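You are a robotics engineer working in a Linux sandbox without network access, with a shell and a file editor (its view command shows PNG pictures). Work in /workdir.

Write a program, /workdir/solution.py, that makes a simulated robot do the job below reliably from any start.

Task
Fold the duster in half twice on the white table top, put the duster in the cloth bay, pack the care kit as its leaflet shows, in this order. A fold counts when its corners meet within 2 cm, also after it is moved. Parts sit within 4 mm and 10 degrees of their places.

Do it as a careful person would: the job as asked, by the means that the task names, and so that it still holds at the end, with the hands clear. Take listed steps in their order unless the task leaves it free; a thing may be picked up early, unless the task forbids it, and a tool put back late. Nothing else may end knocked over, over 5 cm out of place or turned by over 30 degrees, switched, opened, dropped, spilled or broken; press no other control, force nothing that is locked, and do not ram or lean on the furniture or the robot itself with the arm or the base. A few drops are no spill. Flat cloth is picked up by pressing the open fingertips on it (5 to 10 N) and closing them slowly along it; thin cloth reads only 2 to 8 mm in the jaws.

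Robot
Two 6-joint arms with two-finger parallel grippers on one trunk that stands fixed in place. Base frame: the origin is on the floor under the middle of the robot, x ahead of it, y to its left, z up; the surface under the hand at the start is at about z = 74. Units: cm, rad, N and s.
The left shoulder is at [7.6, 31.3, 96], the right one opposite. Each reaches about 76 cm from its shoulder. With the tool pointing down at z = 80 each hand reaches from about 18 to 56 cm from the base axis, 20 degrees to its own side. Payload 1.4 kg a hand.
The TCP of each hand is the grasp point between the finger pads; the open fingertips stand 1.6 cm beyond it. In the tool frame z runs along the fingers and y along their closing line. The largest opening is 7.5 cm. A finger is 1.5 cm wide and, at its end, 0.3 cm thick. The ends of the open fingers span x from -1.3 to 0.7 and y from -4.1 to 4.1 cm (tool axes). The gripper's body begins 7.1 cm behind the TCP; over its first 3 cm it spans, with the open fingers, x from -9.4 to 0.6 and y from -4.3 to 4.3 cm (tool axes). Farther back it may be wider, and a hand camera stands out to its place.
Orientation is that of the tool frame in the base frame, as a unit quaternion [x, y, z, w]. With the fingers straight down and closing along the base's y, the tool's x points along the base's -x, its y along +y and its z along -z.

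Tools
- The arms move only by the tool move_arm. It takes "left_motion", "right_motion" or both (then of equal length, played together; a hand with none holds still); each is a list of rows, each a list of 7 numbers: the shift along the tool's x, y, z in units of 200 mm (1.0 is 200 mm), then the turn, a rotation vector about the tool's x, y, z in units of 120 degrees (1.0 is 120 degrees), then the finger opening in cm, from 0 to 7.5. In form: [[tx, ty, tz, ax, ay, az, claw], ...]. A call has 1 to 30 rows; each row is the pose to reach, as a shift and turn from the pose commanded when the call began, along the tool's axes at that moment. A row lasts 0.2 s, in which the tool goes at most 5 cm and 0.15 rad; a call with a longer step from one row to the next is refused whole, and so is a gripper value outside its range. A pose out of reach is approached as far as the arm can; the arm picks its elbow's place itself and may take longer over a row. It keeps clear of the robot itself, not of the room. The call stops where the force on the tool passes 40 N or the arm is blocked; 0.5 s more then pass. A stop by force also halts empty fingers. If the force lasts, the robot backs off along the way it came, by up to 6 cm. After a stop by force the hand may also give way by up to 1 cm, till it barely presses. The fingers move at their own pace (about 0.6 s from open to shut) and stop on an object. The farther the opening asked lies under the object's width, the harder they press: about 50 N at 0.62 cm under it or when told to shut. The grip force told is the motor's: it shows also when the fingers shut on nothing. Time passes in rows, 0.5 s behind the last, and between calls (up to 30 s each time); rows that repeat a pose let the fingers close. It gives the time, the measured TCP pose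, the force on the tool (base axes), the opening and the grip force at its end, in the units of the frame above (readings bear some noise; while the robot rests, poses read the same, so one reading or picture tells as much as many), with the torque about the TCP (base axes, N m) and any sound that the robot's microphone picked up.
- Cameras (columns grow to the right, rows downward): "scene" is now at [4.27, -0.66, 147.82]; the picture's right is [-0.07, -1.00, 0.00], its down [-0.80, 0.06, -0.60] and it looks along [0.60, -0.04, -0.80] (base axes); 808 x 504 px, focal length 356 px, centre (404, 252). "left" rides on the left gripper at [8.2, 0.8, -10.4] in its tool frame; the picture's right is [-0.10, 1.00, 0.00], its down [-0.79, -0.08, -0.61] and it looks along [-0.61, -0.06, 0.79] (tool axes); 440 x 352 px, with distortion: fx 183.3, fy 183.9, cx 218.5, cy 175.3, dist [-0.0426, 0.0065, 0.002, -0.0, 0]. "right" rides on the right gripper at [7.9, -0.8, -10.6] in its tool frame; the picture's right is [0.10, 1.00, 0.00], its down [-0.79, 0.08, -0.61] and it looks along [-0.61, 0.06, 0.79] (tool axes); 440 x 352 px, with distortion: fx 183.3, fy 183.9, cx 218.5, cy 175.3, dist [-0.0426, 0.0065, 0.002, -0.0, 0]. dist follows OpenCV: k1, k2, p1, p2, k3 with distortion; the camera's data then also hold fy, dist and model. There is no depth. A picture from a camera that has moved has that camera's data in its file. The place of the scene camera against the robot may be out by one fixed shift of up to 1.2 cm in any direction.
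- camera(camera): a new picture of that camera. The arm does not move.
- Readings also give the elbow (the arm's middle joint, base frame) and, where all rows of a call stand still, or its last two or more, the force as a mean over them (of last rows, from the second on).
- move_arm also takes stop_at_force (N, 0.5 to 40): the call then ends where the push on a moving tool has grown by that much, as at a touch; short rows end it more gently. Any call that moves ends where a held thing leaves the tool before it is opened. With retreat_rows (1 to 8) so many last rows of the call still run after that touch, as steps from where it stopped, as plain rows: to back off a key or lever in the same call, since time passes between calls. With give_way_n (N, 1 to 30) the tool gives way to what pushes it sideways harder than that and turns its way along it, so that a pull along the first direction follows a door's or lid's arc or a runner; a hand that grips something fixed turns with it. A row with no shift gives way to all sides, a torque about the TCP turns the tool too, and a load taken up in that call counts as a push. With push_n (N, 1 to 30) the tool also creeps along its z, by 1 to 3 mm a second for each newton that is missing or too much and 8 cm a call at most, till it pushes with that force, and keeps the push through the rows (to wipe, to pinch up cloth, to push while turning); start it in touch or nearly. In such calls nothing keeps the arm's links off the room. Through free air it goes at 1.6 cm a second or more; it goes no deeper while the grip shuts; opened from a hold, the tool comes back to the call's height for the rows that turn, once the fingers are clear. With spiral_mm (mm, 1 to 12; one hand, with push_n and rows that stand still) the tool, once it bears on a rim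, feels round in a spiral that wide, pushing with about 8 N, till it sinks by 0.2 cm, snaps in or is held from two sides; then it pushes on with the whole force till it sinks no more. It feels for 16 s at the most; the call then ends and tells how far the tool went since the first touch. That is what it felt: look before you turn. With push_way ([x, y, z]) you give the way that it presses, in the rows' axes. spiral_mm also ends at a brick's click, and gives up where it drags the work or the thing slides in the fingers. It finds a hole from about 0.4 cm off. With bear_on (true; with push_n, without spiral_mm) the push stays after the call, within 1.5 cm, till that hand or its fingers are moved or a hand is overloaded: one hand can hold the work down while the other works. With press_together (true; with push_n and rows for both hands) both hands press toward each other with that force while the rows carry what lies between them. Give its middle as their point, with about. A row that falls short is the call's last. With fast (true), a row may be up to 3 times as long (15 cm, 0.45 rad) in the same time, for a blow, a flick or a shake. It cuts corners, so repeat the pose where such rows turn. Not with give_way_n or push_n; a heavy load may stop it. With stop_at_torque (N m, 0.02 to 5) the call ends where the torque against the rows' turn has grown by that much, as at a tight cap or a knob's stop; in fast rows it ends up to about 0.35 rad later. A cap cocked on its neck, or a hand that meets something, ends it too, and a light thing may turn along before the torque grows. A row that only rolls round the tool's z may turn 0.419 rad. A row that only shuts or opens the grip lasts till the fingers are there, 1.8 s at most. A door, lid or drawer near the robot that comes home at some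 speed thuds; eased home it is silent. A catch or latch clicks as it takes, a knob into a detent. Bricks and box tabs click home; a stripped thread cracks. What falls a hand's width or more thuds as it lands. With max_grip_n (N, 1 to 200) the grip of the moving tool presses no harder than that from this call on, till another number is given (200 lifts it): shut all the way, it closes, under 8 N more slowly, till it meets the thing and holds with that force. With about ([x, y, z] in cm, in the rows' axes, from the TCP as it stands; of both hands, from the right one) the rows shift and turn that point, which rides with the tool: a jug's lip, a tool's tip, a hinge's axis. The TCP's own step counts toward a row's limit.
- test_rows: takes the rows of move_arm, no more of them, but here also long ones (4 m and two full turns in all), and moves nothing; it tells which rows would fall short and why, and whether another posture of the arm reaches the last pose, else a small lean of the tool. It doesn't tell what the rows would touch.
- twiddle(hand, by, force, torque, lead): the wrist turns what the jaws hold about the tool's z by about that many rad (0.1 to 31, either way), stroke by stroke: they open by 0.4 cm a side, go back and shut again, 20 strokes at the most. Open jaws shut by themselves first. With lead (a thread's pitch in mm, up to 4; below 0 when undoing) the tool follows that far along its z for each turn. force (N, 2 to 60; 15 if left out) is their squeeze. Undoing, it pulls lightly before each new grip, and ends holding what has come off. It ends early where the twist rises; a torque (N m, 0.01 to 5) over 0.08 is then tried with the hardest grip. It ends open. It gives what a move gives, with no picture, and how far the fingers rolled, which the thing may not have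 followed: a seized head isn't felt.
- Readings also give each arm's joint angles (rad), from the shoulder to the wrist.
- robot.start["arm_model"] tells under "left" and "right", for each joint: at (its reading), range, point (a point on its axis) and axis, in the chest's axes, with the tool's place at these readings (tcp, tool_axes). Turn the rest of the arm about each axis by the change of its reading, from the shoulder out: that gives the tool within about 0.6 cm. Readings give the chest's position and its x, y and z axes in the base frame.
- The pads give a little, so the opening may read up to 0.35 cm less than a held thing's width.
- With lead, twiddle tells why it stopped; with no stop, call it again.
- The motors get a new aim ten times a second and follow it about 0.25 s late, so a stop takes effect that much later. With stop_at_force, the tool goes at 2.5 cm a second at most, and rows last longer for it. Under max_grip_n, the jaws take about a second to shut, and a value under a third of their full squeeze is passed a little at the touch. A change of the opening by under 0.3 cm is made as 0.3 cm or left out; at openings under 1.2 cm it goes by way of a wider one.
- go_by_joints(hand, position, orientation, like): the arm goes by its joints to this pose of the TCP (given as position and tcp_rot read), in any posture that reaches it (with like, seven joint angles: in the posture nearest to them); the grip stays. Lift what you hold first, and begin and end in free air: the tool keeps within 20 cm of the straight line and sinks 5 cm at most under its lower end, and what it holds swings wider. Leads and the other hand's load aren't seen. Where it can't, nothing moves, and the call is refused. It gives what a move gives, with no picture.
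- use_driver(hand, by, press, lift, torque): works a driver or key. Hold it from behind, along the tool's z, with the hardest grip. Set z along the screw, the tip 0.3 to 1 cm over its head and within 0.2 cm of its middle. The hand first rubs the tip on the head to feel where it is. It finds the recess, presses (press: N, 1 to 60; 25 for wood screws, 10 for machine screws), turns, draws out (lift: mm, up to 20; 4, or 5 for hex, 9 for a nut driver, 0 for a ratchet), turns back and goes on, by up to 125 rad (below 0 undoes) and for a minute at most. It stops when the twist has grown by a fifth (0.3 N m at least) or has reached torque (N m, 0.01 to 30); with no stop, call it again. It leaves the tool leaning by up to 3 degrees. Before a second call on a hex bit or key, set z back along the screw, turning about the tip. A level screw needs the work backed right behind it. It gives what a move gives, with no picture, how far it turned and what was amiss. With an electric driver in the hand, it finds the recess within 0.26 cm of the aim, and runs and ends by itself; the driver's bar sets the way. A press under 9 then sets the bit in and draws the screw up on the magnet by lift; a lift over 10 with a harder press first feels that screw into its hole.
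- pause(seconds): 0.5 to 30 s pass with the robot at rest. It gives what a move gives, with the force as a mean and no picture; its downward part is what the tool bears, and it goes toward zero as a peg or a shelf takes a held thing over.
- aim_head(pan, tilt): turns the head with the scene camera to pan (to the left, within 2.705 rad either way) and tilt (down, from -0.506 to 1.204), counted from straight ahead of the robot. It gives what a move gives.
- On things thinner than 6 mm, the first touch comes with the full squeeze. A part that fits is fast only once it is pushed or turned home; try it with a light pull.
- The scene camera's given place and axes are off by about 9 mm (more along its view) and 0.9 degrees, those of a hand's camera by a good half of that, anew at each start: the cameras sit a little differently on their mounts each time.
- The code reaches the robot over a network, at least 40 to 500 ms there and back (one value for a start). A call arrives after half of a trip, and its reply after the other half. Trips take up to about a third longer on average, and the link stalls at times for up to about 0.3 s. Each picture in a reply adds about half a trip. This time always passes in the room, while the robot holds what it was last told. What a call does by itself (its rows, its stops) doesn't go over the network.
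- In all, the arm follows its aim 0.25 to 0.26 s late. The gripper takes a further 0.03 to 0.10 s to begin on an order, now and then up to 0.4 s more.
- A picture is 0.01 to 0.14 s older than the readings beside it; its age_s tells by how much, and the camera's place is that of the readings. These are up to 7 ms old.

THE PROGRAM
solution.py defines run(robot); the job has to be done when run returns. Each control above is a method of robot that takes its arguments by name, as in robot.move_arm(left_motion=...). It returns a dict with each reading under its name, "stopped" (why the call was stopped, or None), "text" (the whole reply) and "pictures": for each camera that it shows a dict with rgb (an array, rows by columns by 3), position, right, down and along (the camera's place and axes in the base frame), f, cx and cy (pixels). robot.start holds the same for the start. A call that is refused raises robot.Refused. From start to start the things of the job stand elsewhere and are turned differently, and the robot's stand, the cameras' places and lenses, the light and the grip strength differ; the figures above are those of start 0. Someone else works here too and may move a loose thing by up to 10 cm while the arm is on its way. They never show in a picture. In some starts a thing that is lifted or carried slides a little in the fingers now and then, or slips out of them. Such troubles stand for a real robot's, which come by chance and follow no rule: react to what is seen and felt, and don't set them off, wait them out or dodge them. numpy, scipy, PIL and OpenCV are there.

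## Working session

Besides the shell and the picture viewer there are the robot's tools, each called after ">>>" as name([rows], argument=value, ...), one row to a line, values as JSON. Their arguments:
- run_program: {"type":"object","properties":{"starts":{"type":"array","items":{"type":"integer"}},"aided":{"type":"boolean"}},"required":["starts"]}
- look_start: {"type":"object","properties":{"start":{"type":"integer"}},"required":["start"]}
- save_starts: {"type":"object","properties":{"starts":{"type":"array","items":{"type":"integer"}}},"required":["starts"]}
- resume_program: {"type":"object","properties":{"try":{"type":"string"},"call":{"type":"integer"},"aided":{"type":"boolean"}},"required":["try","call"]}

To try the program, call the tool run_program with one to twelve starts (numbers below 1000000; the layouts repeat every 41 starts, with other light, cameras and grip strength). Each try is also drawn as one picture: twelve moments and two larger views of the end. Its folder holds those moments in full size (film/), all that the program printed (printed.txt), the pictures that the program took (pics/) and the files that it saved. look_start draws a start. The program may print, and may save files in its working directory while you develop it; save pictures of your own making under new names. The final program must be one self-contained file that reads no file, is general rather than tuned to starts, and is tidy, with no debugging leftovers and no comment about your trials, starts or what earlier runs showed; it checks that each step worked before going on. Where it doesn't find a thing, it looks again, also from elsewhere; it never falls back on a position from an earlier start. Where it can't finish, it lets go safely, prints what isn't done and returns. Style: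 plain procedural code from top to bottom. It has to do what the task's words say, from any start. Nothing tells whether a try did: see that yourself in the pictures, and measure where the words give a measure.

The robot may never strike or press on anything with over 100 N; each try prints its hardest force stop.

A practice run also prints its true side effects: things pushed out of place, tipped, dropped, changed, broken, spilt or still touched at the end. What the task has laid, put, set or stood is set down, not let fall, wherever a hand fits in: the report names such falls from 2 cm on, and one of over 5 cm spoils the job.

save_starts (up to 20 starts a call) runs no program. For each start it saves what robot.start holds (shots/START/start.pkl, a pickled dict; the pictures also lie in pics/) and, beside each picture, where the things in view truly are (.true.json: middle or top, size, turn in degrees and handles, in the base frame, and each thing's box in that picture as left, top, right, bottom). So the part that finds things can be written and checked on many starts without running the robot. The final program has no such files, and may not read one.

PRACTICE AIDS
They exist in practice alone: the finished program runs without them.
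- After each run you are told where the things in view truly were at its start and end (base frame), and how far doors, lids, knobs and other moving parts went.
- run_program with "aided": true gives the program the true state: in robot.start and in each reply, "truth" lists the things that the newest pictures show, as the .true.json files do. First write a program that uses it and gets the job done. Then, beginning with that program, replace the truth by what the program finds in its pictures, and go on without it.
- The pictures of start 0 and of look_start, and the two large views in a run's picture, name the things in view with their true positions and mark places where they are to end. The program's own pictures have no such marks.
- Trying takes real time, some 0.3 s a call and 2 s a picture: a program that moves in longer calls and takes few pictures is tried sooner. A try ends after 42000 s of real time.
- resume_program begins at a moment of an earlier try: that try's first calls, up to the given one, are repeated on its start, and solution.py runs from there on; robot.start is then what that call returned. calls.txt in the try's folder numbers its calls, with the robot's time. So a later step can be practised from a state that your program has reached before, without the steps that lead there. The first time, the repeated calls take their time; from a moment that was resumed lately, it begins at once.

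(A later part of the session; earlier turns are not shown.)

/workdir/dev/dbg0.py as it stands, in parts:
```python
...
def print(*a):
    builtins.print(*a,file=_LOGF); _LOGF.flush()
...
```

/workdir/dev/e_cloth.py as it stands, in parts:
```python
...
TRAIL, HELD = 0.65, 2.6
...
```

```bash
cd /workdir/runs; cat 127*/log.txt | cut -c1-200 | head -60; cd ../dev; python3 s2.py '124*' | cut -c1-600
```

```text
 325.6 C3 [28.87 14.2   1.8 ]
 332.9 PRESSED 0 [29.31 13.93 73.94] [-0.1, 0.9, 4.8] [28.87 14.3   0.  ]
 334.8 AFTER [28.67 14.4   1.2 ]
 336.9 PRESSED 10 [29.24 14.   73.93] [-0.1, 1.1, 5.0] [28.57 14.7   0.  ]
 349.3 AFTER [28.57 14.6   0.9 ]
 351.5 PRESSED 30 [29.26 13.96 73.93] [0.3, 0.3, 3.5] [28.47 14.8   0.  ]
 384.0 AFTER [28.57 14.6   0.8 ]
 387.7 corner left 0.81 [28.87 14.2 ] [-0.4  0.3] 0.00 (3, array([0.1, 0.1])) 
 392.3    bear left 0.93 8.4 [-0.01  0.27]
 393.5    bear left 0.79 7.7 [-0.04  0.19]
 394.7    bear left 1.00 8.1 [-0.05  0.15]
 395.9    bear left -0.98 8.5 [-0.05  0.15]
 397.1    bear left -0.91 9.2 [-0.03  0.18]
 398.3    bear left 0.69 7.2 [-0.01  0.19]
 406.5    shut [(0.15, 56.1)]
 407.7    pinch left [29.07 13.5 ] down [-0.01  0.19 -0.14] got [ 0.63 -0.11 -0.11] gap 0.15 56.2 (3, array([-0.3,  0.8]))
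 407.7 GOT 1 0.15 [28.9  13.77 76.98] [28.97 14.4   4.4 ]
 413.8 AFTER [27.67 14.6   1.4 ]
 415.9 corner left 0.74 [28.87 14.2 ] [-1.3  0.8] 0.00 (3, array([ 0.1, -0.4])) BLUNT
 420.5    bear left 0.70 9.5 [-0.12  0.09]
 421.6    bear left 0.86 9.0 [-0.12  0.06]
 422.8    bear left 0.75 8.2 [-0.17  0.01]
 424.0    bear left 0.71 7.8 [-0.14  0.04]
 425.2    bear left 0.87 10.2 [-0.1   0.11]
 426.4    bear left -1.00 8.6 [-0.1   0.09]
 429.6    PLAY stopped in row 8 (left hand): the held thing left the tool; the commanded pose is now the measured one []
 435.7    shut [(0.15, 27.7)]
 436.9    pinch left [28.17 14.  ] down [-0.1   0.09 -0.09] got [ 0.6  -0.22 -0.07] gap 0.15 27.4 (3, array([-0.9,  0.6]))
 436.9 GOT 20 0.15 [28.56 13.97 77.09] [28.57 14.5   4.5 ]
 462.0 AFTER [26.97 14.6   1.4 ]
 468.4 C1 [ 55.97 -12.6    1.3 ]
 474.8 PRESSED 0 [ 56.2  -12.52  74.36] [0.0, 0.1, 3.1] [ 56.67 -12.6    0.  ]
 476.7 AFTER [ 56.57 -12.6    0.7 ]
 478.8 PRESSED 10 [ 56.46 -12.46  74.37] [1.9, 0.4, 2.3] [ 56.87 -12.5    0.  ]
 491.2 AFTER [ 56.67 -12.5    0.6 ]
 493.3 PRESSED 30 [ 56.47 -12.46  74.39] [-1.4, -0.4, 2.2] [ 57.07 -12.5    0.  ]
 525.8 AFTER [ 56.77 -12.6    0.6 ]
 525.8 C0 [ 28.77 -13.6    0.6 ]
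 531.6 corner right 0.81 [ 28.77 -13.6 ] [ 0.  -0.3] 0.06 (0, array([-0. ,  0.3])) 
 536.2    bear right -1.00 6.0 [-0.08 -0.49]
 537.4    bear right -1.00 11.0 [-0.11 -0.39]
 538.6    bear right 1.00 7.8 [-0.13 -0.35]
 539.8    bear right 0.92 7.2 [-0.13 -0.34]
 541.0    bear right -0.95 7.8 [-0.14 -0.29]
 542.2    bear right -0.02 7.9 [-0.01 -0.13]
 545.4    shut [(0.15, 55.8)]
 546.6    pinch right [ 29.31 -12.87] down [-0.01 -0.13 -0.36] got [ 0.55  0.14 -0.35] gap 0.11 56.8 (0, array([-0.5, -0.5]))
 546.6 GOT 1 0.11 [ 29.26 -13.07  76.64] [ 29.07 -12.3    3.7 ]
 552.6 AFTER [ 27.57 -13.4    0.4 ]
 554.7 corner right 0.80 [ 28.77 -13.6 ] [-1.1 -0.2] 0.00 (0, array([-0.1,  0.4])) 
 559.3    bear right -1.00 9.1 [-0.25 -0.06]
 560.5    bear right -0.82 8.8 [-0.23 -0.06]
 561.6    bear right -0.93 10.2 [-0.19 -0.06]
 562.9    bear right -0.66 9.2 [-0.03 -0.06]
 564.1    bear right 1.00 9.6 [-0.06 -0.  ]
 565.3    bear right 1.00 9.5 [-0.03 -0.05]
 573.1    shut [(0.48, 6.8)]
 574.3    pinch right [ 28.27 -12.8 ] down [-0.03 -0.05 -0.27] got [ 0.53  0.03 -0.27] gap 0.15 55.8 (0, array([-0.6, -0.1]))
 574.3 GOT 20 0.15 [ 28.17 -13.35  76.96] [ 27.97 -13.3    4.4 ]
 599.5 AFTER [ 26.27 -13.7    0.4 ]
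1: 11=20 T 14=30 T 17=42 U body! 20=42 N slip! 22=28 T 25=26 T 28=54 U 31=81 E slip! 35=73 T 38=34 T
14: 9=22 T 12=31 N 14=61 E 18=96 E 22=88 E f FOLDED (-1.4 0.1 2.6) (-0.2 -0.2 1.1) 34=52 REL 6.7 41=27 51=26 BAY(6.0) 54=26 T slip! 57=28 T 60=25 T slip! 63=31 T
15: 12=21 T 15=33 T slip! 18=49 U 21=68 N 23=81 E f f f 33=96 E 37=98 E f f f 47=99 E slip! f f f FOLDED (-2.4 -1.2 1.0) (0.6 0.7 1.1) 63=52 lost 64=52 lost 65=52 lost 66=52 lost 67=52 rej(1.4 2.8 29.2) U slip! 70=31 T 73=50 N slip!
18: 8=24 T 11=32 T slip! 14=24 T 17=31 T slip! 20=35 T 23=53 U 26=76 U 29=82 U 32=62 E 36=95 E 40=73 N 42=63 U arm!
19: 14=21 T slip! 17=55 U 20=88 U 23=61 E 27=83 E f FOLDED (-0.1 -0.7 1.5) (0.0 -0.1 0.0) 39=51 body! lost 43=52 lost 44=52 lost 45=52 lost 47=52 rej(0.2 1.7 29.4) E 51=36 N 53=46 T 56=33 T 59=26 T 62=38 N
2: 9=22 T 12=43 T slip! 15=28 T 18=50 U 21=64 U 24=72 U 27=75 E f f f 37=83 E 41=86 U 44=77 E 48=98 E 52=98 E 56=97 E slip!
3: 10=23 T 13=32 T 16=35 N 18=42 U 21=49 N 23=71 E 27=87 E f f f 37=86 E f FOLDED (-1.2 -0.6 2.0) (-0.3 -0.0 0.9) 49=51 body! REL 14.0 58=26 68=25 BAY(11.4) 71=25 T 74=50 U
4: 15=21 T 18=44 U 21=79 E slip! f f f 31=65 N slip! 33=70 E 37=81 N 39=66 U body! 42=49 U arm! 45=59 N slip! 47=63 U arm! 50=75 E
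5: 10=21 T slip! 13=42 U 16=55 N 18=60 T 21=37 U 24=67 E 28=89 E f f f 38=88 E slip! 42=98 E f f f 52=88 E slip! 56=98 E f f f
6: 11=21 T 14=45 U slip! 17=53 U 20=55 U 23=57 U 26=83 U body! 29=71 N slip! 31=49 T 34=45 N 36=33 T body! lost 39=42 T
8: 17=25 T 20=50 U 23=76 E slip! 27=66 N 29=65 E 33=86 E 37=88 E f f f 47=90 E 51=88 E slip! 55=89 E 59=88 E 63=86 E
9: 17=21 T 20=23 T 23=44 U 26=37 U 29=38 U slip! 32=51 N slip! 34=50 U 37=56 N 39=46 U 42=67 E 46=83 E 50=88 E 54=87 E slip! 58=89 N
```

```bash
cd /workdir/dev; cat e9.py sel.py zz.py s2.py t10.py ed.py; grep -n "^def \|^class " d_parts.py c_see.py b_cal.py
```

```text
def cloth_mask(view):
    a, b, light = np.moveaxis(cv2.GaussianBlur(view["tones"], (0, 0), 0.7), -1, 0)
    return np.uint8((a > 0.27) & (a < 0.7) & (b > 0.55)) * view["free"]

def run(robot):
    begin(robot)
    views = calibrate()
    print('calibrated')
    survey_things(views)
    park('left', 'right')
    v = look('scene')
    c = max(cv2.findContours(cloth_mask(v), cv2.RETR_EXTERNAL, cv2.CHAIN_APPROX_NONE)[0], key=cv2.contourArea)
    P = on_plane(v, c[:, 0], 75)[:, :2]
    (x, y), (w, h), a = cv2.minAreaRect(P.astype(np.float32))
    S['duster'] = ((np.array([x, y, 75.5]), rot([0, 0, d(a)])), np.array([w / 2, h / 2, 2.0]), False)
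    print(S['duster'])
    dump('survey')
    try:
        y0 = S['caddy'][0][1]
        bring_pockets_in_reach()
        for name in PARTS:
            pack(name)
            print('packed', name)
        slide_caddy_sideways(y0)
    except Failed as e:
        print('FAILED', e)
    park('left', 'right')
    snap()
"""sel.py regex size run_dir...: montage of the debug pictures whose names match; one row per run."""
import sys,glob,cv2,numpy as np,os,re
rx,H=re.compile(sys.argv[1]),int(sys.argv[2]); rows=[]
for a in sys.argv[3:]:
    d,*r=a.split(':'); lo,hi=map(int,r) if r else (0,999)
    for dd in sorted(glob.glob('/workdir/runs/'+d)):
        cur=[]
        for f in sorted(glob.glob(dd+'/s[0-9]*.png')):
            b=os.path.basename(f)
            if not (lo<=int(b[1:4])<=hi and rx.search(b)): continue
            im=cv2.imread(f)
            if im.shape[:2]==(352,440) and not os.environ.get('FULL'): im=im[70:330,80:360]
            im=cv2.resize(im,(im.shape[1]*H//im.shape[0],H),interpolation=cv2.INTER_AREA)
            cv2.putText(im,('' if cur else dd.split('start')[-1]+': ')+b[1:-4].lstrip('0'),(2,12),0,0.42,(0,0,255),1)
            if cur and sum(c.shape[1] for c in cur)+im.shape[1]>int(os.environ.get('W',2000)): rows.append(np.hstack(cur)); cur=[]
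            cur.append(im)
        if cur: rows.append(np.hstack(cur))
W=max(r.shape[1] for r in rows)
cv2.imwrite('/tmp/m.png',np.vstack([np.pad(r,((0,0),(0,W-r.shape[1]),(0,0))) for r in rows]))
"""zz.py run regex [x0 y0 x1 y1 k cols]: zoomed crops of hand pictures"""
import sys,glob,cv2,numpy as np,os,re
a=sys.argv; x0,y0,x1,y1,k,cols=[int(v) for v in a[3:9]] if len(a)>3 else (140,150,300,290,3,4)
ims=[]
for d in a[1].split(','):
  for f in sorted(glob.glob('/workdir/runs/'+d+'*/s[0-9]*.png')):
    b=os.path.basename(f)
    if re.search(a[2],b):
        im=cv2.imread(f)
        if im.shape[:2]!=(352,440): continue
        im=cv2.resize(im[y0:y1,x0:x1],None,fx=k,fy=k,interpolation=cv2.INTER_CUBIC)
        im=np.uint8(255*(im/255.)**0.7)
        cv2.putText(im,f.split('/')[-2].replace('_start','/')+' '+b[1:-4].lstrip('0'),(2,14),0,0.5,(0,0,255),1); ims.append(im)
ims+=[ims[0]*0]*(-len(ims)%cols)
cv2.imwrite('/tmp/m.png',np.vstack([np.hstack(ims[i:i+cols]) for i in range(0,len(ims),cols)]))
"""s2.py run_glob: compact story of each start"""
import sys,glob,re
for d in sorted(glob.glob('/workdir/runs/'+sys.argv[1])):
    L=open(d+'/log.txt').read().split('\n'); out=d.split('start')[-1]+':'
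    for l in L:
        m=re.search(r'top (\d+) loop .*?\]\], ([\d.]+), ([\d.]+)\) area (\d+) \[(.*)\]',l)
        if m: out+=' %s=%d'%(m[1],float(m[2])*100); D=sorted(map(float,m[5].split(',')))
        m=re.search(r' (TURN|ENDS|TRAIL|EDGE|FLAT|LOST|REJECTED|FAILED|UNFOLD|FAR)',l)
        if m: out+={'TURN':' U','ENDS':' N','TRAIL':' T','EDGE':' E','FLAT':' F','UNFOLD':' unf','FAR':' f','LOST':' lost','REJECTED':' rej(%.1f %.1f %.1f)'%(D[0],D[1],D[-1]),'FAILED':' FAILED'}[m[1]]
        if ' INSET' in l: out+=' '+l.split('INSET')[1]+':'
        if ' FOLDED' in l: out+=' FOLDED'+l.split('FOLDED')[1]
        if ' IRONED right' in l: out+=' IRON'+l.split('right')[1].split('moved')[0]
        if ' SCOOP' in l: out+=' SCOOP(%s %s)'%tuple(l.split('SCOOP')[1].split()[:2])
        if ' RELEASED' in l: out+=' REL'+l.split('max')[-1]
        if ' STRIP' in l: out+=' STRIP(%.1f %.1f)'%(D[0],D[1])
        if ' PACKET' in l: out+=' PACKET(%.1f)'%D[-1]
        if ' BAY' in l: out+=' BAY(%.1f)'%D[-1]
        if 'PLAY' in l and not out.endswith('!'): out+=' '+('slip' if 'left the tool' in l else 'arm' if 'other arm' in l else 'body' if 'body' in l else '?')+'!'
    print(out)
from mock import *
for table in ([51,-12],[66,3],[46,-17],[66,-17]):
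    M=load('081_start19','edge12'); S=M.S; S['last step']=''
    S['caddy']=(S['caddy'][0]+M.at(np.array(table)-S['table'],0),S['caddy'][1]); S['table']=np.array(table,float); S['parts']={}; M.choose_zone()
    M.print=lambda *a:None
    print('table',table)
    o=outline_of(M,S['zone']+[17,0],0,29,29); M.spread_more(o,0); print('fold1',S['folds'],S['robot'].t); M.withdraw()
    c=np.array([max(42.5,S['zone'][0]+14.5)-7,S['zone'][1]])
    M.second_fold(outline_of(M,c,1.57,29,14.5)); print('fold2',S['robot'].t); M.withdraw()
    o=outline_of(M,c+[0,7.2],0,14.6,14.5); M.packet_views(o)
    M.stow(o); print('stow',S['robot'].t); M.withdraw()
def sub(f,a,b,n=1):
    s=open('/workdir/dev/'+f).read(); assert s.count(a)>=1,(f,a); open('/workdir/dev/'+f,'w').write(s.replace(a,b) if n==0 else s.replace(a,b,n))
def func(f,name,new):
    """replaces the top-level function name by new text"""
    import re
    s=open('/workdir/dev/'+f).read(); i=s.index('def '+name+'(')
    m=re.search(r'\n\n\n(?=\S)',s[i:]); j=i+m.start() if m else len(s)
    open('/workdir/dev/'+f,'w').write(s[:i]+new.strip('\n')+s[j:] if new.strip() else s[:i]+s[j+3:])
d_parts.py:8:def find_table(view):
d_parts.py:14:def block(low, high):
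d_parts.py:20:def obstacles(without=()):
d_parts.py:34:def distances(points, thing):
d_parts.py:43:def clearance(points, things):
d_parts.py:47:def hand_points(opening):
d_parts.py:56:def placed(points, pose):
d_parts.py:60:def table_spots(step, border):
d_parts.py:65:def is_upright(pose):
d_parts.py:69:def search_part(name, views, near=None, stands=False):
d_parts.py:92:def overviews(spot, hand=None):
d_parts.py:107:def locate(name):
d_parts.py:129:def check_parts():
d_parts.py:148:def grasp_of(name, pitch, crosswise):
d_parts.py:157:def variants(name, pose):
d_parts.py:164:def tool_on(pose, grasp):
d_parts.py:170:def behind_plate(held_at, point):
d_parts.py:177:def easiest(hand, options, grasp, opening, things, limit=math.inf):
d_parts.py:199:def plan_move(hand, name, goals, pitches, without=()):
d_parts.py:217:def standing_places(name, hand, wanted, allowed):
d_parts.py:232:def way_over(hand, goal, load=None):
d_parts.py:247:def go_over(hand, goal, load=None):
d_parts.py:251:def settle(hand, goal, step=2.0):
d_parts.py:260:def closer_look(name, view, pose, radius):
d_parts.py:273:def take(plan):
d_parts.py:302:def centred(name, held):
d_parts.py:309:def holds(plan):
d_parts.py:313:def let_go_of(plan, by=1.6):
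d_parts.py:320:def in_hand(plan, view, held):
d_parts.py:336:def carry(plan, held, goal):
d_parts.py:350:def stand(plan, held):
d_parts.py:363:def shift_part(hand, name, wanted, allowed):
d_parts.py:393:def pocket_pose(name):
d_parts.py:399:def pocket_goals(name):
d_parts.py:405:def pockets_in_reach(shift):
d_parts.py:421:def locate_caddy():
d_parts.py:436:def push_caddy(wall, towards, yaw, pitch, distance):
d_parts.py:452:def slide_caddy_sideways(y):
d_parts.py:460:def bring_pockets_in_reach():
d_parts.py:470:def read_labels(views):
d_parts.py:481:def leaving_out(view, clouds):
d_parts.py:491:def above_foam(name):
d_parts.py:495:def packed_clouds():
d_parts.py:499:def unhidden(view, point):
d_parts.py:505:def caddy_from(view):
d_parts.py:513:def height_in_pocket(name, view):
d_parts.py:532:def entry_way(name, goal, lean):
d_parts.py:541:def leans_for(plan, held, goal):
d_parts.py:553:def line_up(plan, held, seat, lean):
d_parts.py:574:def insert(plan, held):
d_parts.py:602:def put_back(plan, held):
d_parts.py:613:def handy(spots):
d_parts.py:618:def pack(name):
d_parts.py:654:def survey_things(views):
c_see.py:18:def shape_of(size, is_round, edges, skin):
c_see.py:24:def box_shape(size, colour):
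c_see.py:37:def round_shape(sections):
c_see.py:74:def level_edges(x, y, half_x, half_y, z, spacing, sides=(0, 1, 2, 3)):
c_see.py:86:def caddy_shape():
c_see.py:109:def finger_points(opening, side):
c_see.py:116:def studied(cam):
c_see.py:144:def look(name):
c_see.py:148:def likeness(view, colour):
c_see.py:156:def edges_seen(shape, view, places, R):
c_see.py:168:def support(shape, views, places, R, shaded=False):
c_see.py:189:def nearest_edges(view, pixels, normals, reach):
c_see.py:202:def fit_pose(shape, views, pose, spread, reaches=(5, 3, 2, 1.5)):
c_see.py:224:def grid(low, high, step):
c_see.py:228:def best_pose(shape, views, spots, z, turns, shaded=False):
c_see.py:241:def upper_part(shape, low):
c_see.py:246:def stances(name, fallen):
c_see.py:258:def colour_votes(colour, views, spots, heights):
c_see.py:276:def find_part(name, views, spots, level, fallen):
c_see.py:292:def find_caddy(views):
b_cal.py:13:def gripper_silhouette(views):
b_cal.py:28:def features(cam, hidden):
b_cal.py:41:def matching_rays(a, b, pose_a, pose_b, slack):
b_cal.py:54:def arm_fix(hand, change, lean):
b_cal.py:61:def fit_calibration(views):
b_cal.py:113:def fit_mount(hand, views, tools):
b_cal.py:125:def calibrate():
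b_cal.py:149:def begin(robot):
```

```bash
cd /workdir/dev; W=2000 python3 sel.py 'Tloop|Ttail' 190 '124_start1:0:36' '124_start15:0:34' '124_start2:0:38' '124_start3:0:38' '124_start4:0:40' '124_start5:0:43' '124_start8:0:48' '124_start9:0:43' '124_start6:0:32'
```

```text
(no output)
```

View /tmp/m.png

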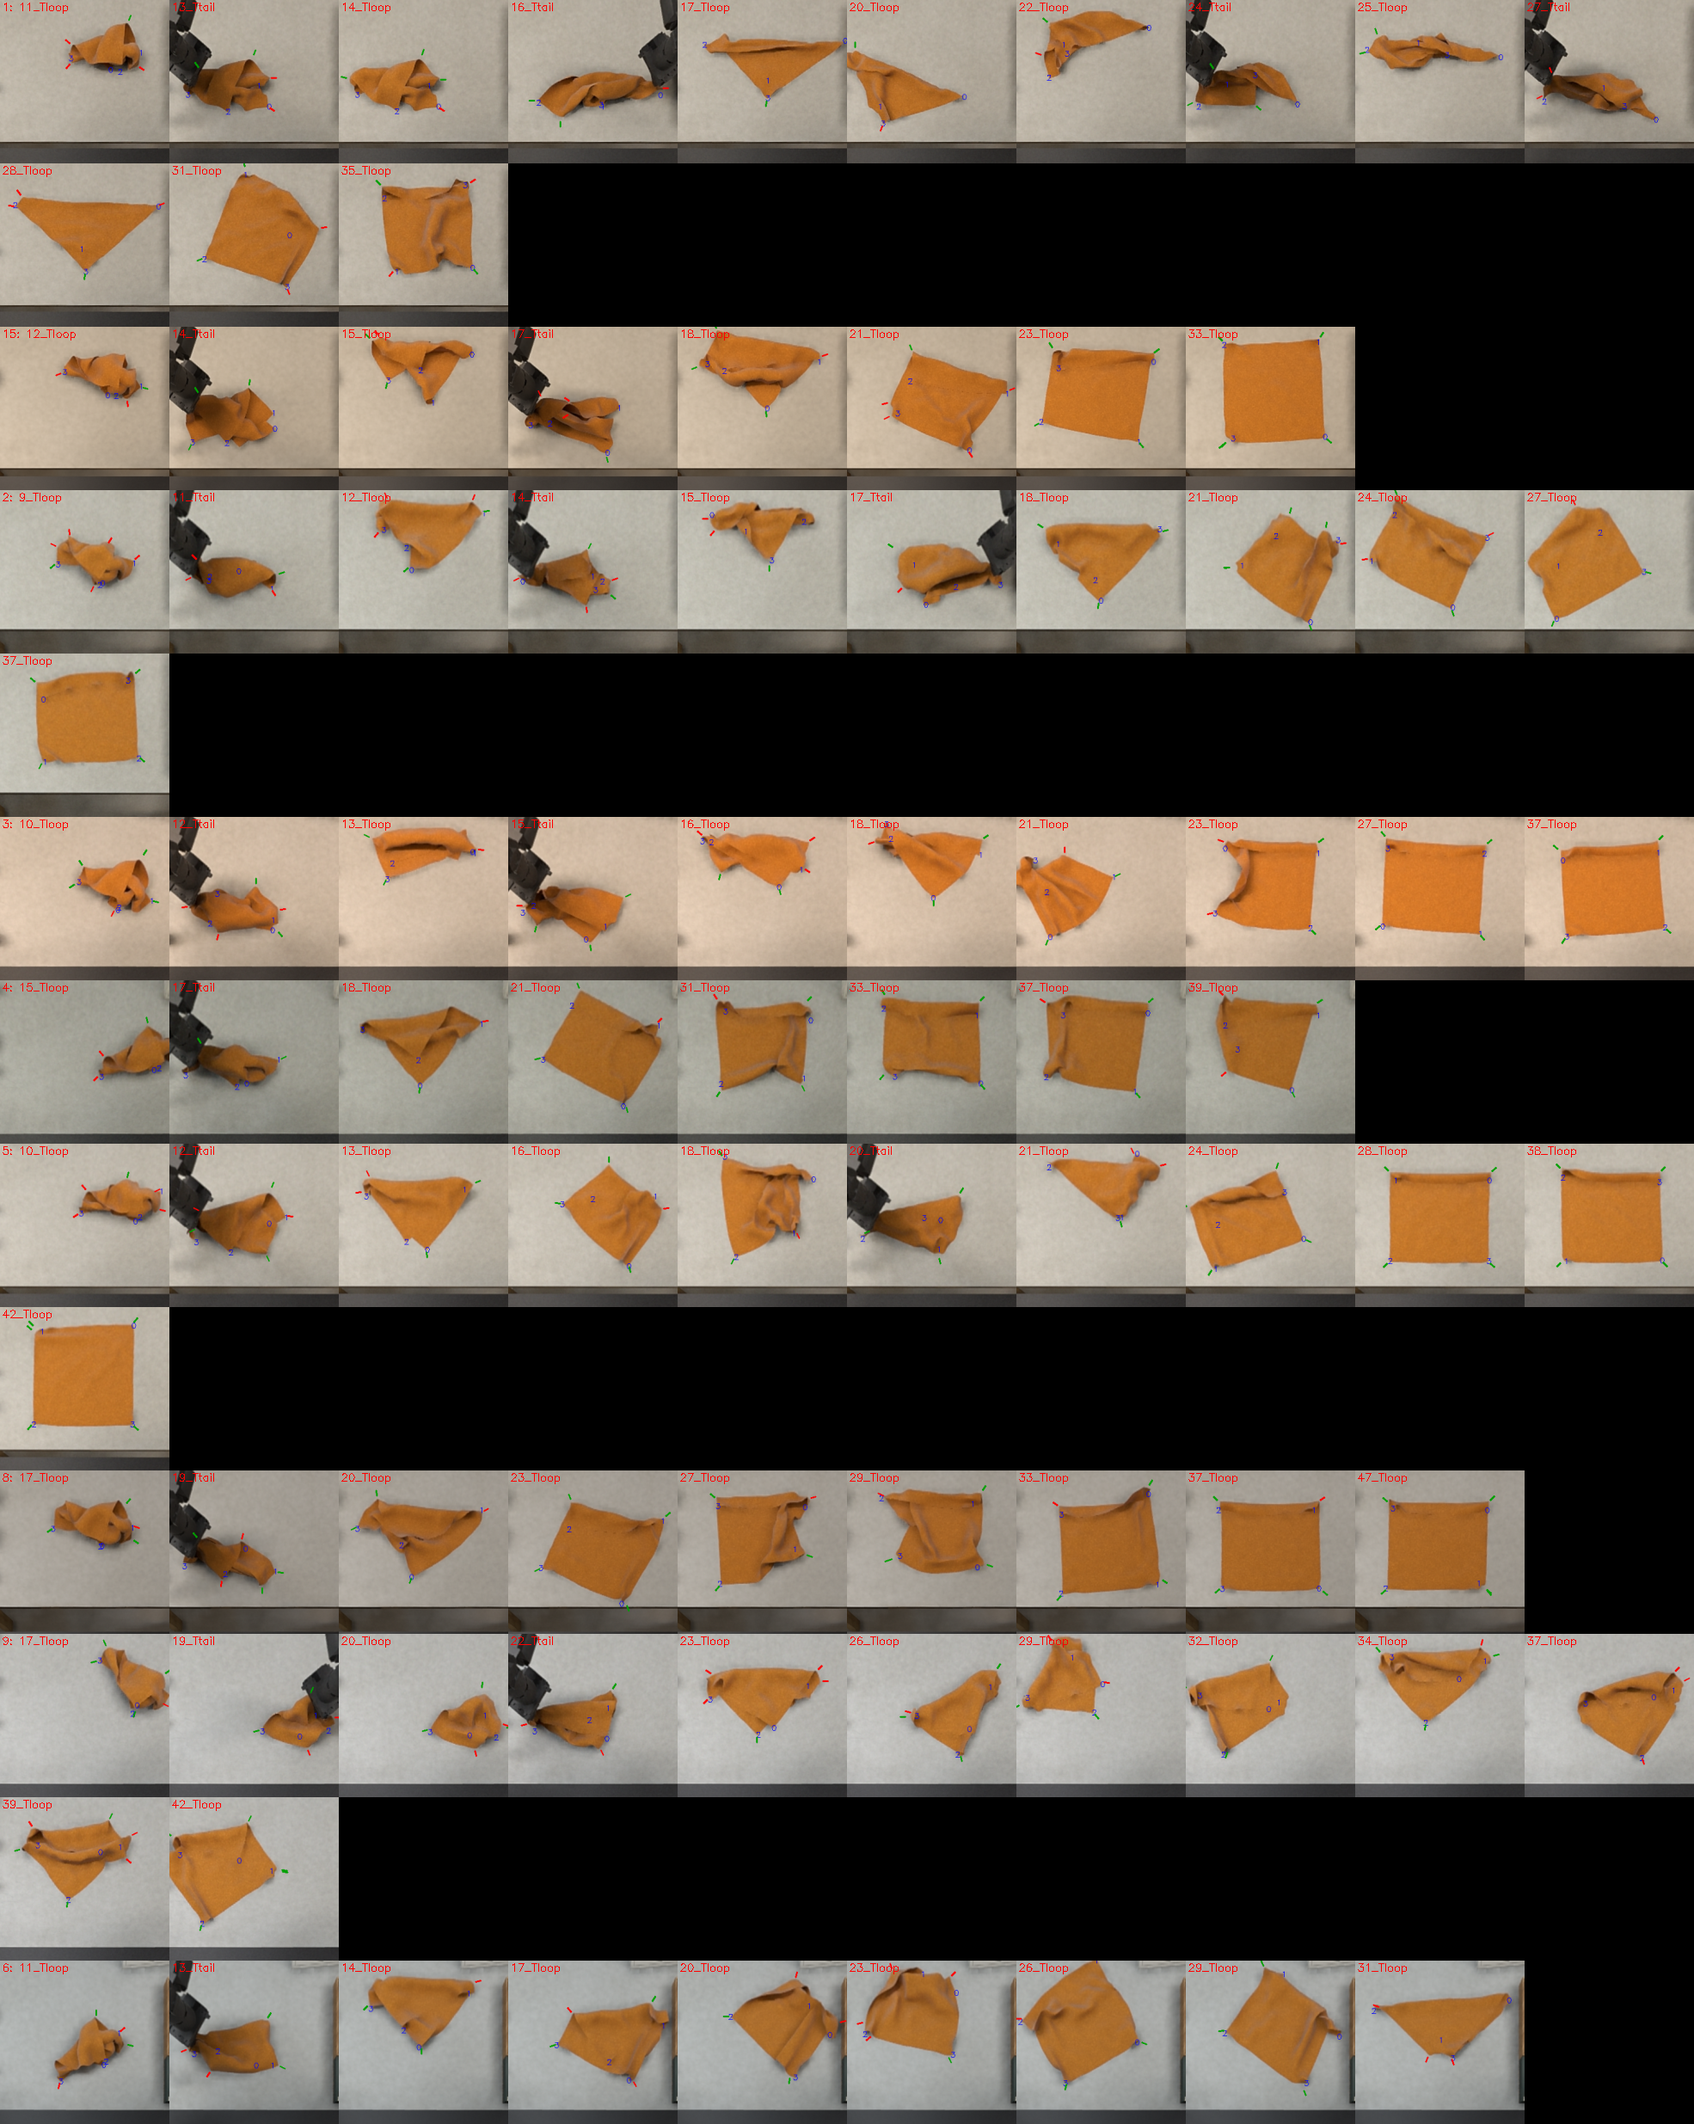

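```bash
cd /workdir/runs; python3 - <<'E'
import glob,re
for d in sorted(glob.glob('12[45]_*')):
    L=open(d+'/log.txt').read().split('\n')
    for i,l in enumerate(L):
        if 'left the tool' in l:
            j=max(k for k in range(i) if re.search(r' (TURN|ENDS|TRAIL|EDGE|UNFOLD|HALF|PACKET|zone)',L[k]))
            prev=L[i-1].split(); nxt=L[i+1].split()
            print(d[:3],d.split('start')[1],l.split()[0],L[j].split()[1],re.search(r'row \d+ \((\w+)',l)[0],'| prev',prev[0],prev[1],' '.join(prev[prev.index('gap'):prev.index('gap')+3]) if 'gap' in prev else ' '.join(prev[2:6]),'| next',' '.join(nxt[:7])[:70])
E
```

```text
124 1 402.2 ENDS row 10 (right | prev 397.5 bear right -0.78 7.3 [-0.67 | next 404.6 shut [(0.28, 46.1), (0.23, 50.0)]
124 1 679.8 EDGE row 12 (right | prev 675.5 bear right 0.68 9.6 [-0. | next 686.1 shut [(0.2, 22.4), (0.23, 26.9)]
124 14 600.3 TRAIL row 11 (left | prev 595.9 bear left -0.43 8.0 [-0.23 | next 606.9 shut [(0.89, 22.7)]
124 14 621.9 TRAIL row 1 (left | prev 613.6 taut at 20.6 0.81 0.18 | next 630.1 top 57 loop ([[51.5, -9.2, 74.2],
124 14 756.5 TRAIL row 5 (right | prev 754.8 bear right -0.30 6.2 [-0.23 | next 759.5 shut [(0.22, 56.0)]
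124 15 295.7 TRAIL row 8 (right | prev 293.1 bear right 0.18 9.0 [-0.11 | next 298.6 shut [(0.85, 58.2)]
124 15 672.7 EDGE row 12 (left | prev 663.8 bear right 0.36 6.4 [-0.12 | next 679.3 shut [(0.18, 20.1), (0.2, 40.0)]
124 15 756.8 TURN row 12 (right | prev 751.7 bear left -0.06 5.3 [0.03 | next 762.8 shut [(0.27, 39.9), (0.2, 31.7)]
124 15 879.3 ENDS row 7 (right | prev 876.1 bear right -0.97 7.9 [-0.14 | next 886.2 PLAY stopped in row 5 (right
124 15 886.2 ENDS row 5 (right | prev 879.3 PLAY stopped in row 7 | next 888.2 shut [(0.27, 56.1), (0.2, 59.5)]
124 18 240.0 TRAIL row 8 (right | prev 237.2 bear right -0.97 7.7 [-0.26 | next 242.7 shut [(0.18, 52.3)]
124 18 326.6 TRAIL row 11 (left | prev 323.3 bear left -0.43 4.3 [-0.22 | next 329.8 shut [(0.2, 52.2)]
124 19 207.1 TRAIL row 10 (left | prev 202.7 bear left 0.09 7.4 [0.01 | next 210.1 shut [(0.25, 51.9)]
124 2 261.4 TRAIL row 11 (right | prev 257.1 bear right 0.43 6.8 [-0.1 | next 263.4 shut [(0.77, 48.4)]
124 2 825.5 EDGE row 12 (right | prev 816.4 bear right -0.86 9.0 [-0.03 | next 836.3 shut [(0.2, 22.7), (0.15, 38.0)]
124 4 396.2 EDGE row 10 (right | prev 391.6 bear right 0.02 8.2 [-0.08 | next 403.2 shut [(0.16, 60.0), (0.24, 45.6)]
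124 4 494.8 ENDS row 12 (left | prev 490.5 bear right -0.68 9.1 [-0.03 | next 496.7 shut [(0.2, 45.0), (0.2, 54.2)]
124 4 800.4 ENDS row 11 (right | prev 790.7 bear right -0.56 6.8 [-0.01 | next 804.2 PLAY stopped in row 3 (right
124 4 804.2 ENDS row 3 (right | prev 800.4 PLAY stopped in row 11 | next 808.0 shut [(0.24, 47.6), (0.24, 59.4)]
124 5 169.4 TRAIL row 10 (left | prev 164.7 bear left -0.03 5.6 [-0.15 | next 172.3 shut [(0.32, 53.8)]
124 5 641.2 EDGE row 12 (left | prev 636.5 bear right -0.48 8.8 [-0.06 | next 652.1 shut [(0.15, 54.1), (0.21, 18.9)]
124 5 800.5 EDGE row 6 (right | prev 798.2 bear right -0.26 9.1 [-0.08 | next 808.3 shut [(0.7, 6.1), (0.2, 52.5)]
124 6 273.4 TURN row 12 (left | prev 268.2 bear right -0.22 7.9 [ | next 277.0 shut [(0.22, 39.4), (0.25, 39.6)]
124 6 546.7 ENDS row 12 (right | prev 541.2 bear right 0.72 6.9 [ | next 557.6 shut [(0.22, 37.8), (0.22, 24.9)]
124 8 367.1 EDGE row 12 (left | prev 358.6 bear right -0.13 8.9 [ | next 368.8 shut [(0.18, 37.1), (0.22, 44.7)]
124 8 729.1 EDGE row 10 (left | prev 724.8 bear right -1.00 7.5 [-0.07 | next 731.5 shut [(0.18, 56.6), (0.2, 58.9)]
124 9 499.1 TURN row 12 (left | prev 495.0 bear left -0.81 7.7 [-0.27 | next 502.1 shut [(0.2, 50.8), (0.23, 30.8)]
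124 9 547.3 ENDS row 8 (left | prev 543.5 bear right -0.17 8.7 [-0.15 | next 554.5 PLAY stopped in row 5 (left
124 9 554.5 ENDS row 5 (left | prev 547.3 PLAY stopped in row 8 | next 557.4 shut [(0.25, 39.2), (0.18, 47.8)]
124 9 920.5 EDGE row 10 (left | prev 916.1 bear right 0.51 7.6 [-0.05 | next 924.1 shut [(0.18, 33.0), (0.2, 34.1)]
125 0 304.7 TURN row 12 (left | prev 301.1 bear left 0.01 4.5 [-0.21 | next 311.1 shut [(0.2, 38.1), (0.23, 39.3)]
125 1 595.1 EDGE row 12 (right | prev 590.1 bear right 0.04 7.1 [-0.09 | next 601.5 shut [(0.2, 26.8), (0.2, 30.2)]
125 1 698.0 TURN row 10 (right | prev 693.6 bear left 0.31 5.9 [-0.04 | next 700.4 shut [(0.17, 49.7), (0.25, 50.0)]
125 14 134.7 TRAIL row 11 (left | prev 129.1 bear left 0.55 8.3 [-0.05 | next 136.5 shut [(0.18, 53.6)]
125 14 414.1 UNFOLD row 12 (right | prev 405.1 bear right -1.00 9.2 [-0.08 | next 424.9 shut [(0.18, 24.2), (0.22, 36.9)]
125 15 511.4 TRAIL row 11 (left | prev 507.0 bear left 1.00 8.2 [-0.04 | next 514.1 shut [(0.2, 58.5)]
125 15 629.8 TRAIL row 12 (left | prev 624.7 bear left -0.45 5.2 [-0.21 | next 631.6 shut [(0.25, 44.2)]
125 15 823.3 TRAIL row 11 (left | prev 818.6 bear left 0.11 7.0 [-0.08 | next 827.6 shut [(0.24, 56.0)]
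125 19 825.8 TURN row 12 (right | prev 822.4 bear right 0.03 6.1 [-0.08 | next 828.7 shut [(0.32, 36.0), (0.17, 43.0)]
125 2 510.0 TRAIL row 11 (left | prev 505.5 bear left -0.34 6.5 [0. | next 513.4 shut [(0.21, 54.0)]
125 2 589.6 TRAIL row 8 (right | prev 586.1 bear right 0.34 5.5 [-0.12 | next 598.1 shut [(0.9, 17.0)]
125 2 654.9 TRAIL row 7 (right | prev 651.6 bear right -0.41 9.1 [ | next 658.4 shut [(1.05, 48.8)]
125 3 216.3 TRAIL row 3 (right | prev 215.1 shut [(0.0, 12.7)] | next 216.3 pinch right [33.82 -3.6 ] down
125 3 929.8 UNFOLD row 12 (right | prev 926.2 bear right -0.05 6.3 [-0.09 | next 936.0 shut [(0.48, 15.5), (0.18, 21.2)]
125 4 272.6 TRAIL row 6 (left | prev 269.8 bear left 0.40 5.8 [0.03 | next 275.4 PLAY stopped in row 5 (left
125 4 275.4 TRAIL row 5 (left | prev 272.6 PLAY stopped in row 6 | next 278.5 shut [(0.24, 33.0)]
125 4 361.1 TURN row 10 (right | prev 355.6 bear right -0.40 7.3 [-0.05 | next 362.8 PLAY stopped in row 2 (right
125 4 362.8 TURN row 2 (right | prev 361.1 PLAY stopped in row 10 | next 365.9 shut [(0.2, 51.8), (0.2, 60.3)]
125 4 550.3 ENDS row 12 (right | prev 539.5 bear right 0.58 10.5 [-0.11 | next 557.2 shut [(0.16, 44.7), (0.16, 41.8)]
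125 5 240.3 TRAIL row 14 (right | prev 234.3 bear right -0.75 7.2 [-0.04 | next 242.2 shut [(0.18, 54.3)]
125 5 538.0 TRAIL row 12 (right | prev 533.8 bear right -0.23 6.9 [-0.27 | next 544.2 shut [(0.0, 14.4)]
125 5 616.9 ENDS row 11 (right | prev 607.1 bear right -0.30 7.9 [-0.06 | next 620.2 shut [(0.22, 53.6), (0.18, 40.5)]
125 5 745.5 ENDS row 11 (right | prev 736.0 bear right -0.25 7.6 [ | next 748.8 shut [(0.2, 44.0), (0.27, 41.6)]
125 5 792.6 TRAIL row 3 (left | prev 791.1 shut [(0.0, 41.4)] | next 792.6 pinch left [44.14 1.21] down [-0.19
125 5 882.5 TRAIL row 12 (left | prev 877.9 bear left 0.39 10.2 [-0.04 | next 884.2 shut [(0.24, 39.5)]
125 8 202.0 TRAIL row 7 (right | prev 198.9 bear right 0.26 7.2 [ | next 205.4 shut [(1.1, 58.9)]
125 8 535.5 ENDS row 4 (right | prev 533.6 bear right 0.86 8.9 [-0.18 | next 549.7 shut [(0.2, 30.5), (0.29, 42.8)]
125 8 595.1 ENDS row 7 (right | prev 591.8 bear right -0.92 7.5 [-0.37 | next 597.6 PLAY stopped in row 5 (right
125 8 597.6 ENDS row 5 (right | prev 595.1 PLAY stopped in row 7 | next 600.8 shut [(0.2, 59.5), (0.29, 59.0)]
125 8 860.2 ENDS row 8 (right | prev 847.1 bear right -0.88 8.7 [-0.4 | next 867.8 shut [(0.33, 59.2), (0.29, 25.9)]
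125 8 914.7 TRAIL row 11 (left | prev 910.0 bear left -0.08 7.3 [-0.02 | next 917.9 shut [(0.33, 59.2)]
```

```bash
cd /workdir/dev; W=1800 python3 sel.py 'Tloop|Tedge|Tturn' 288 '124_start1:28:36' '124_start4:18:32' '124_start8:20:28' '124_start3:18:28'
```

```text
(no output)
```

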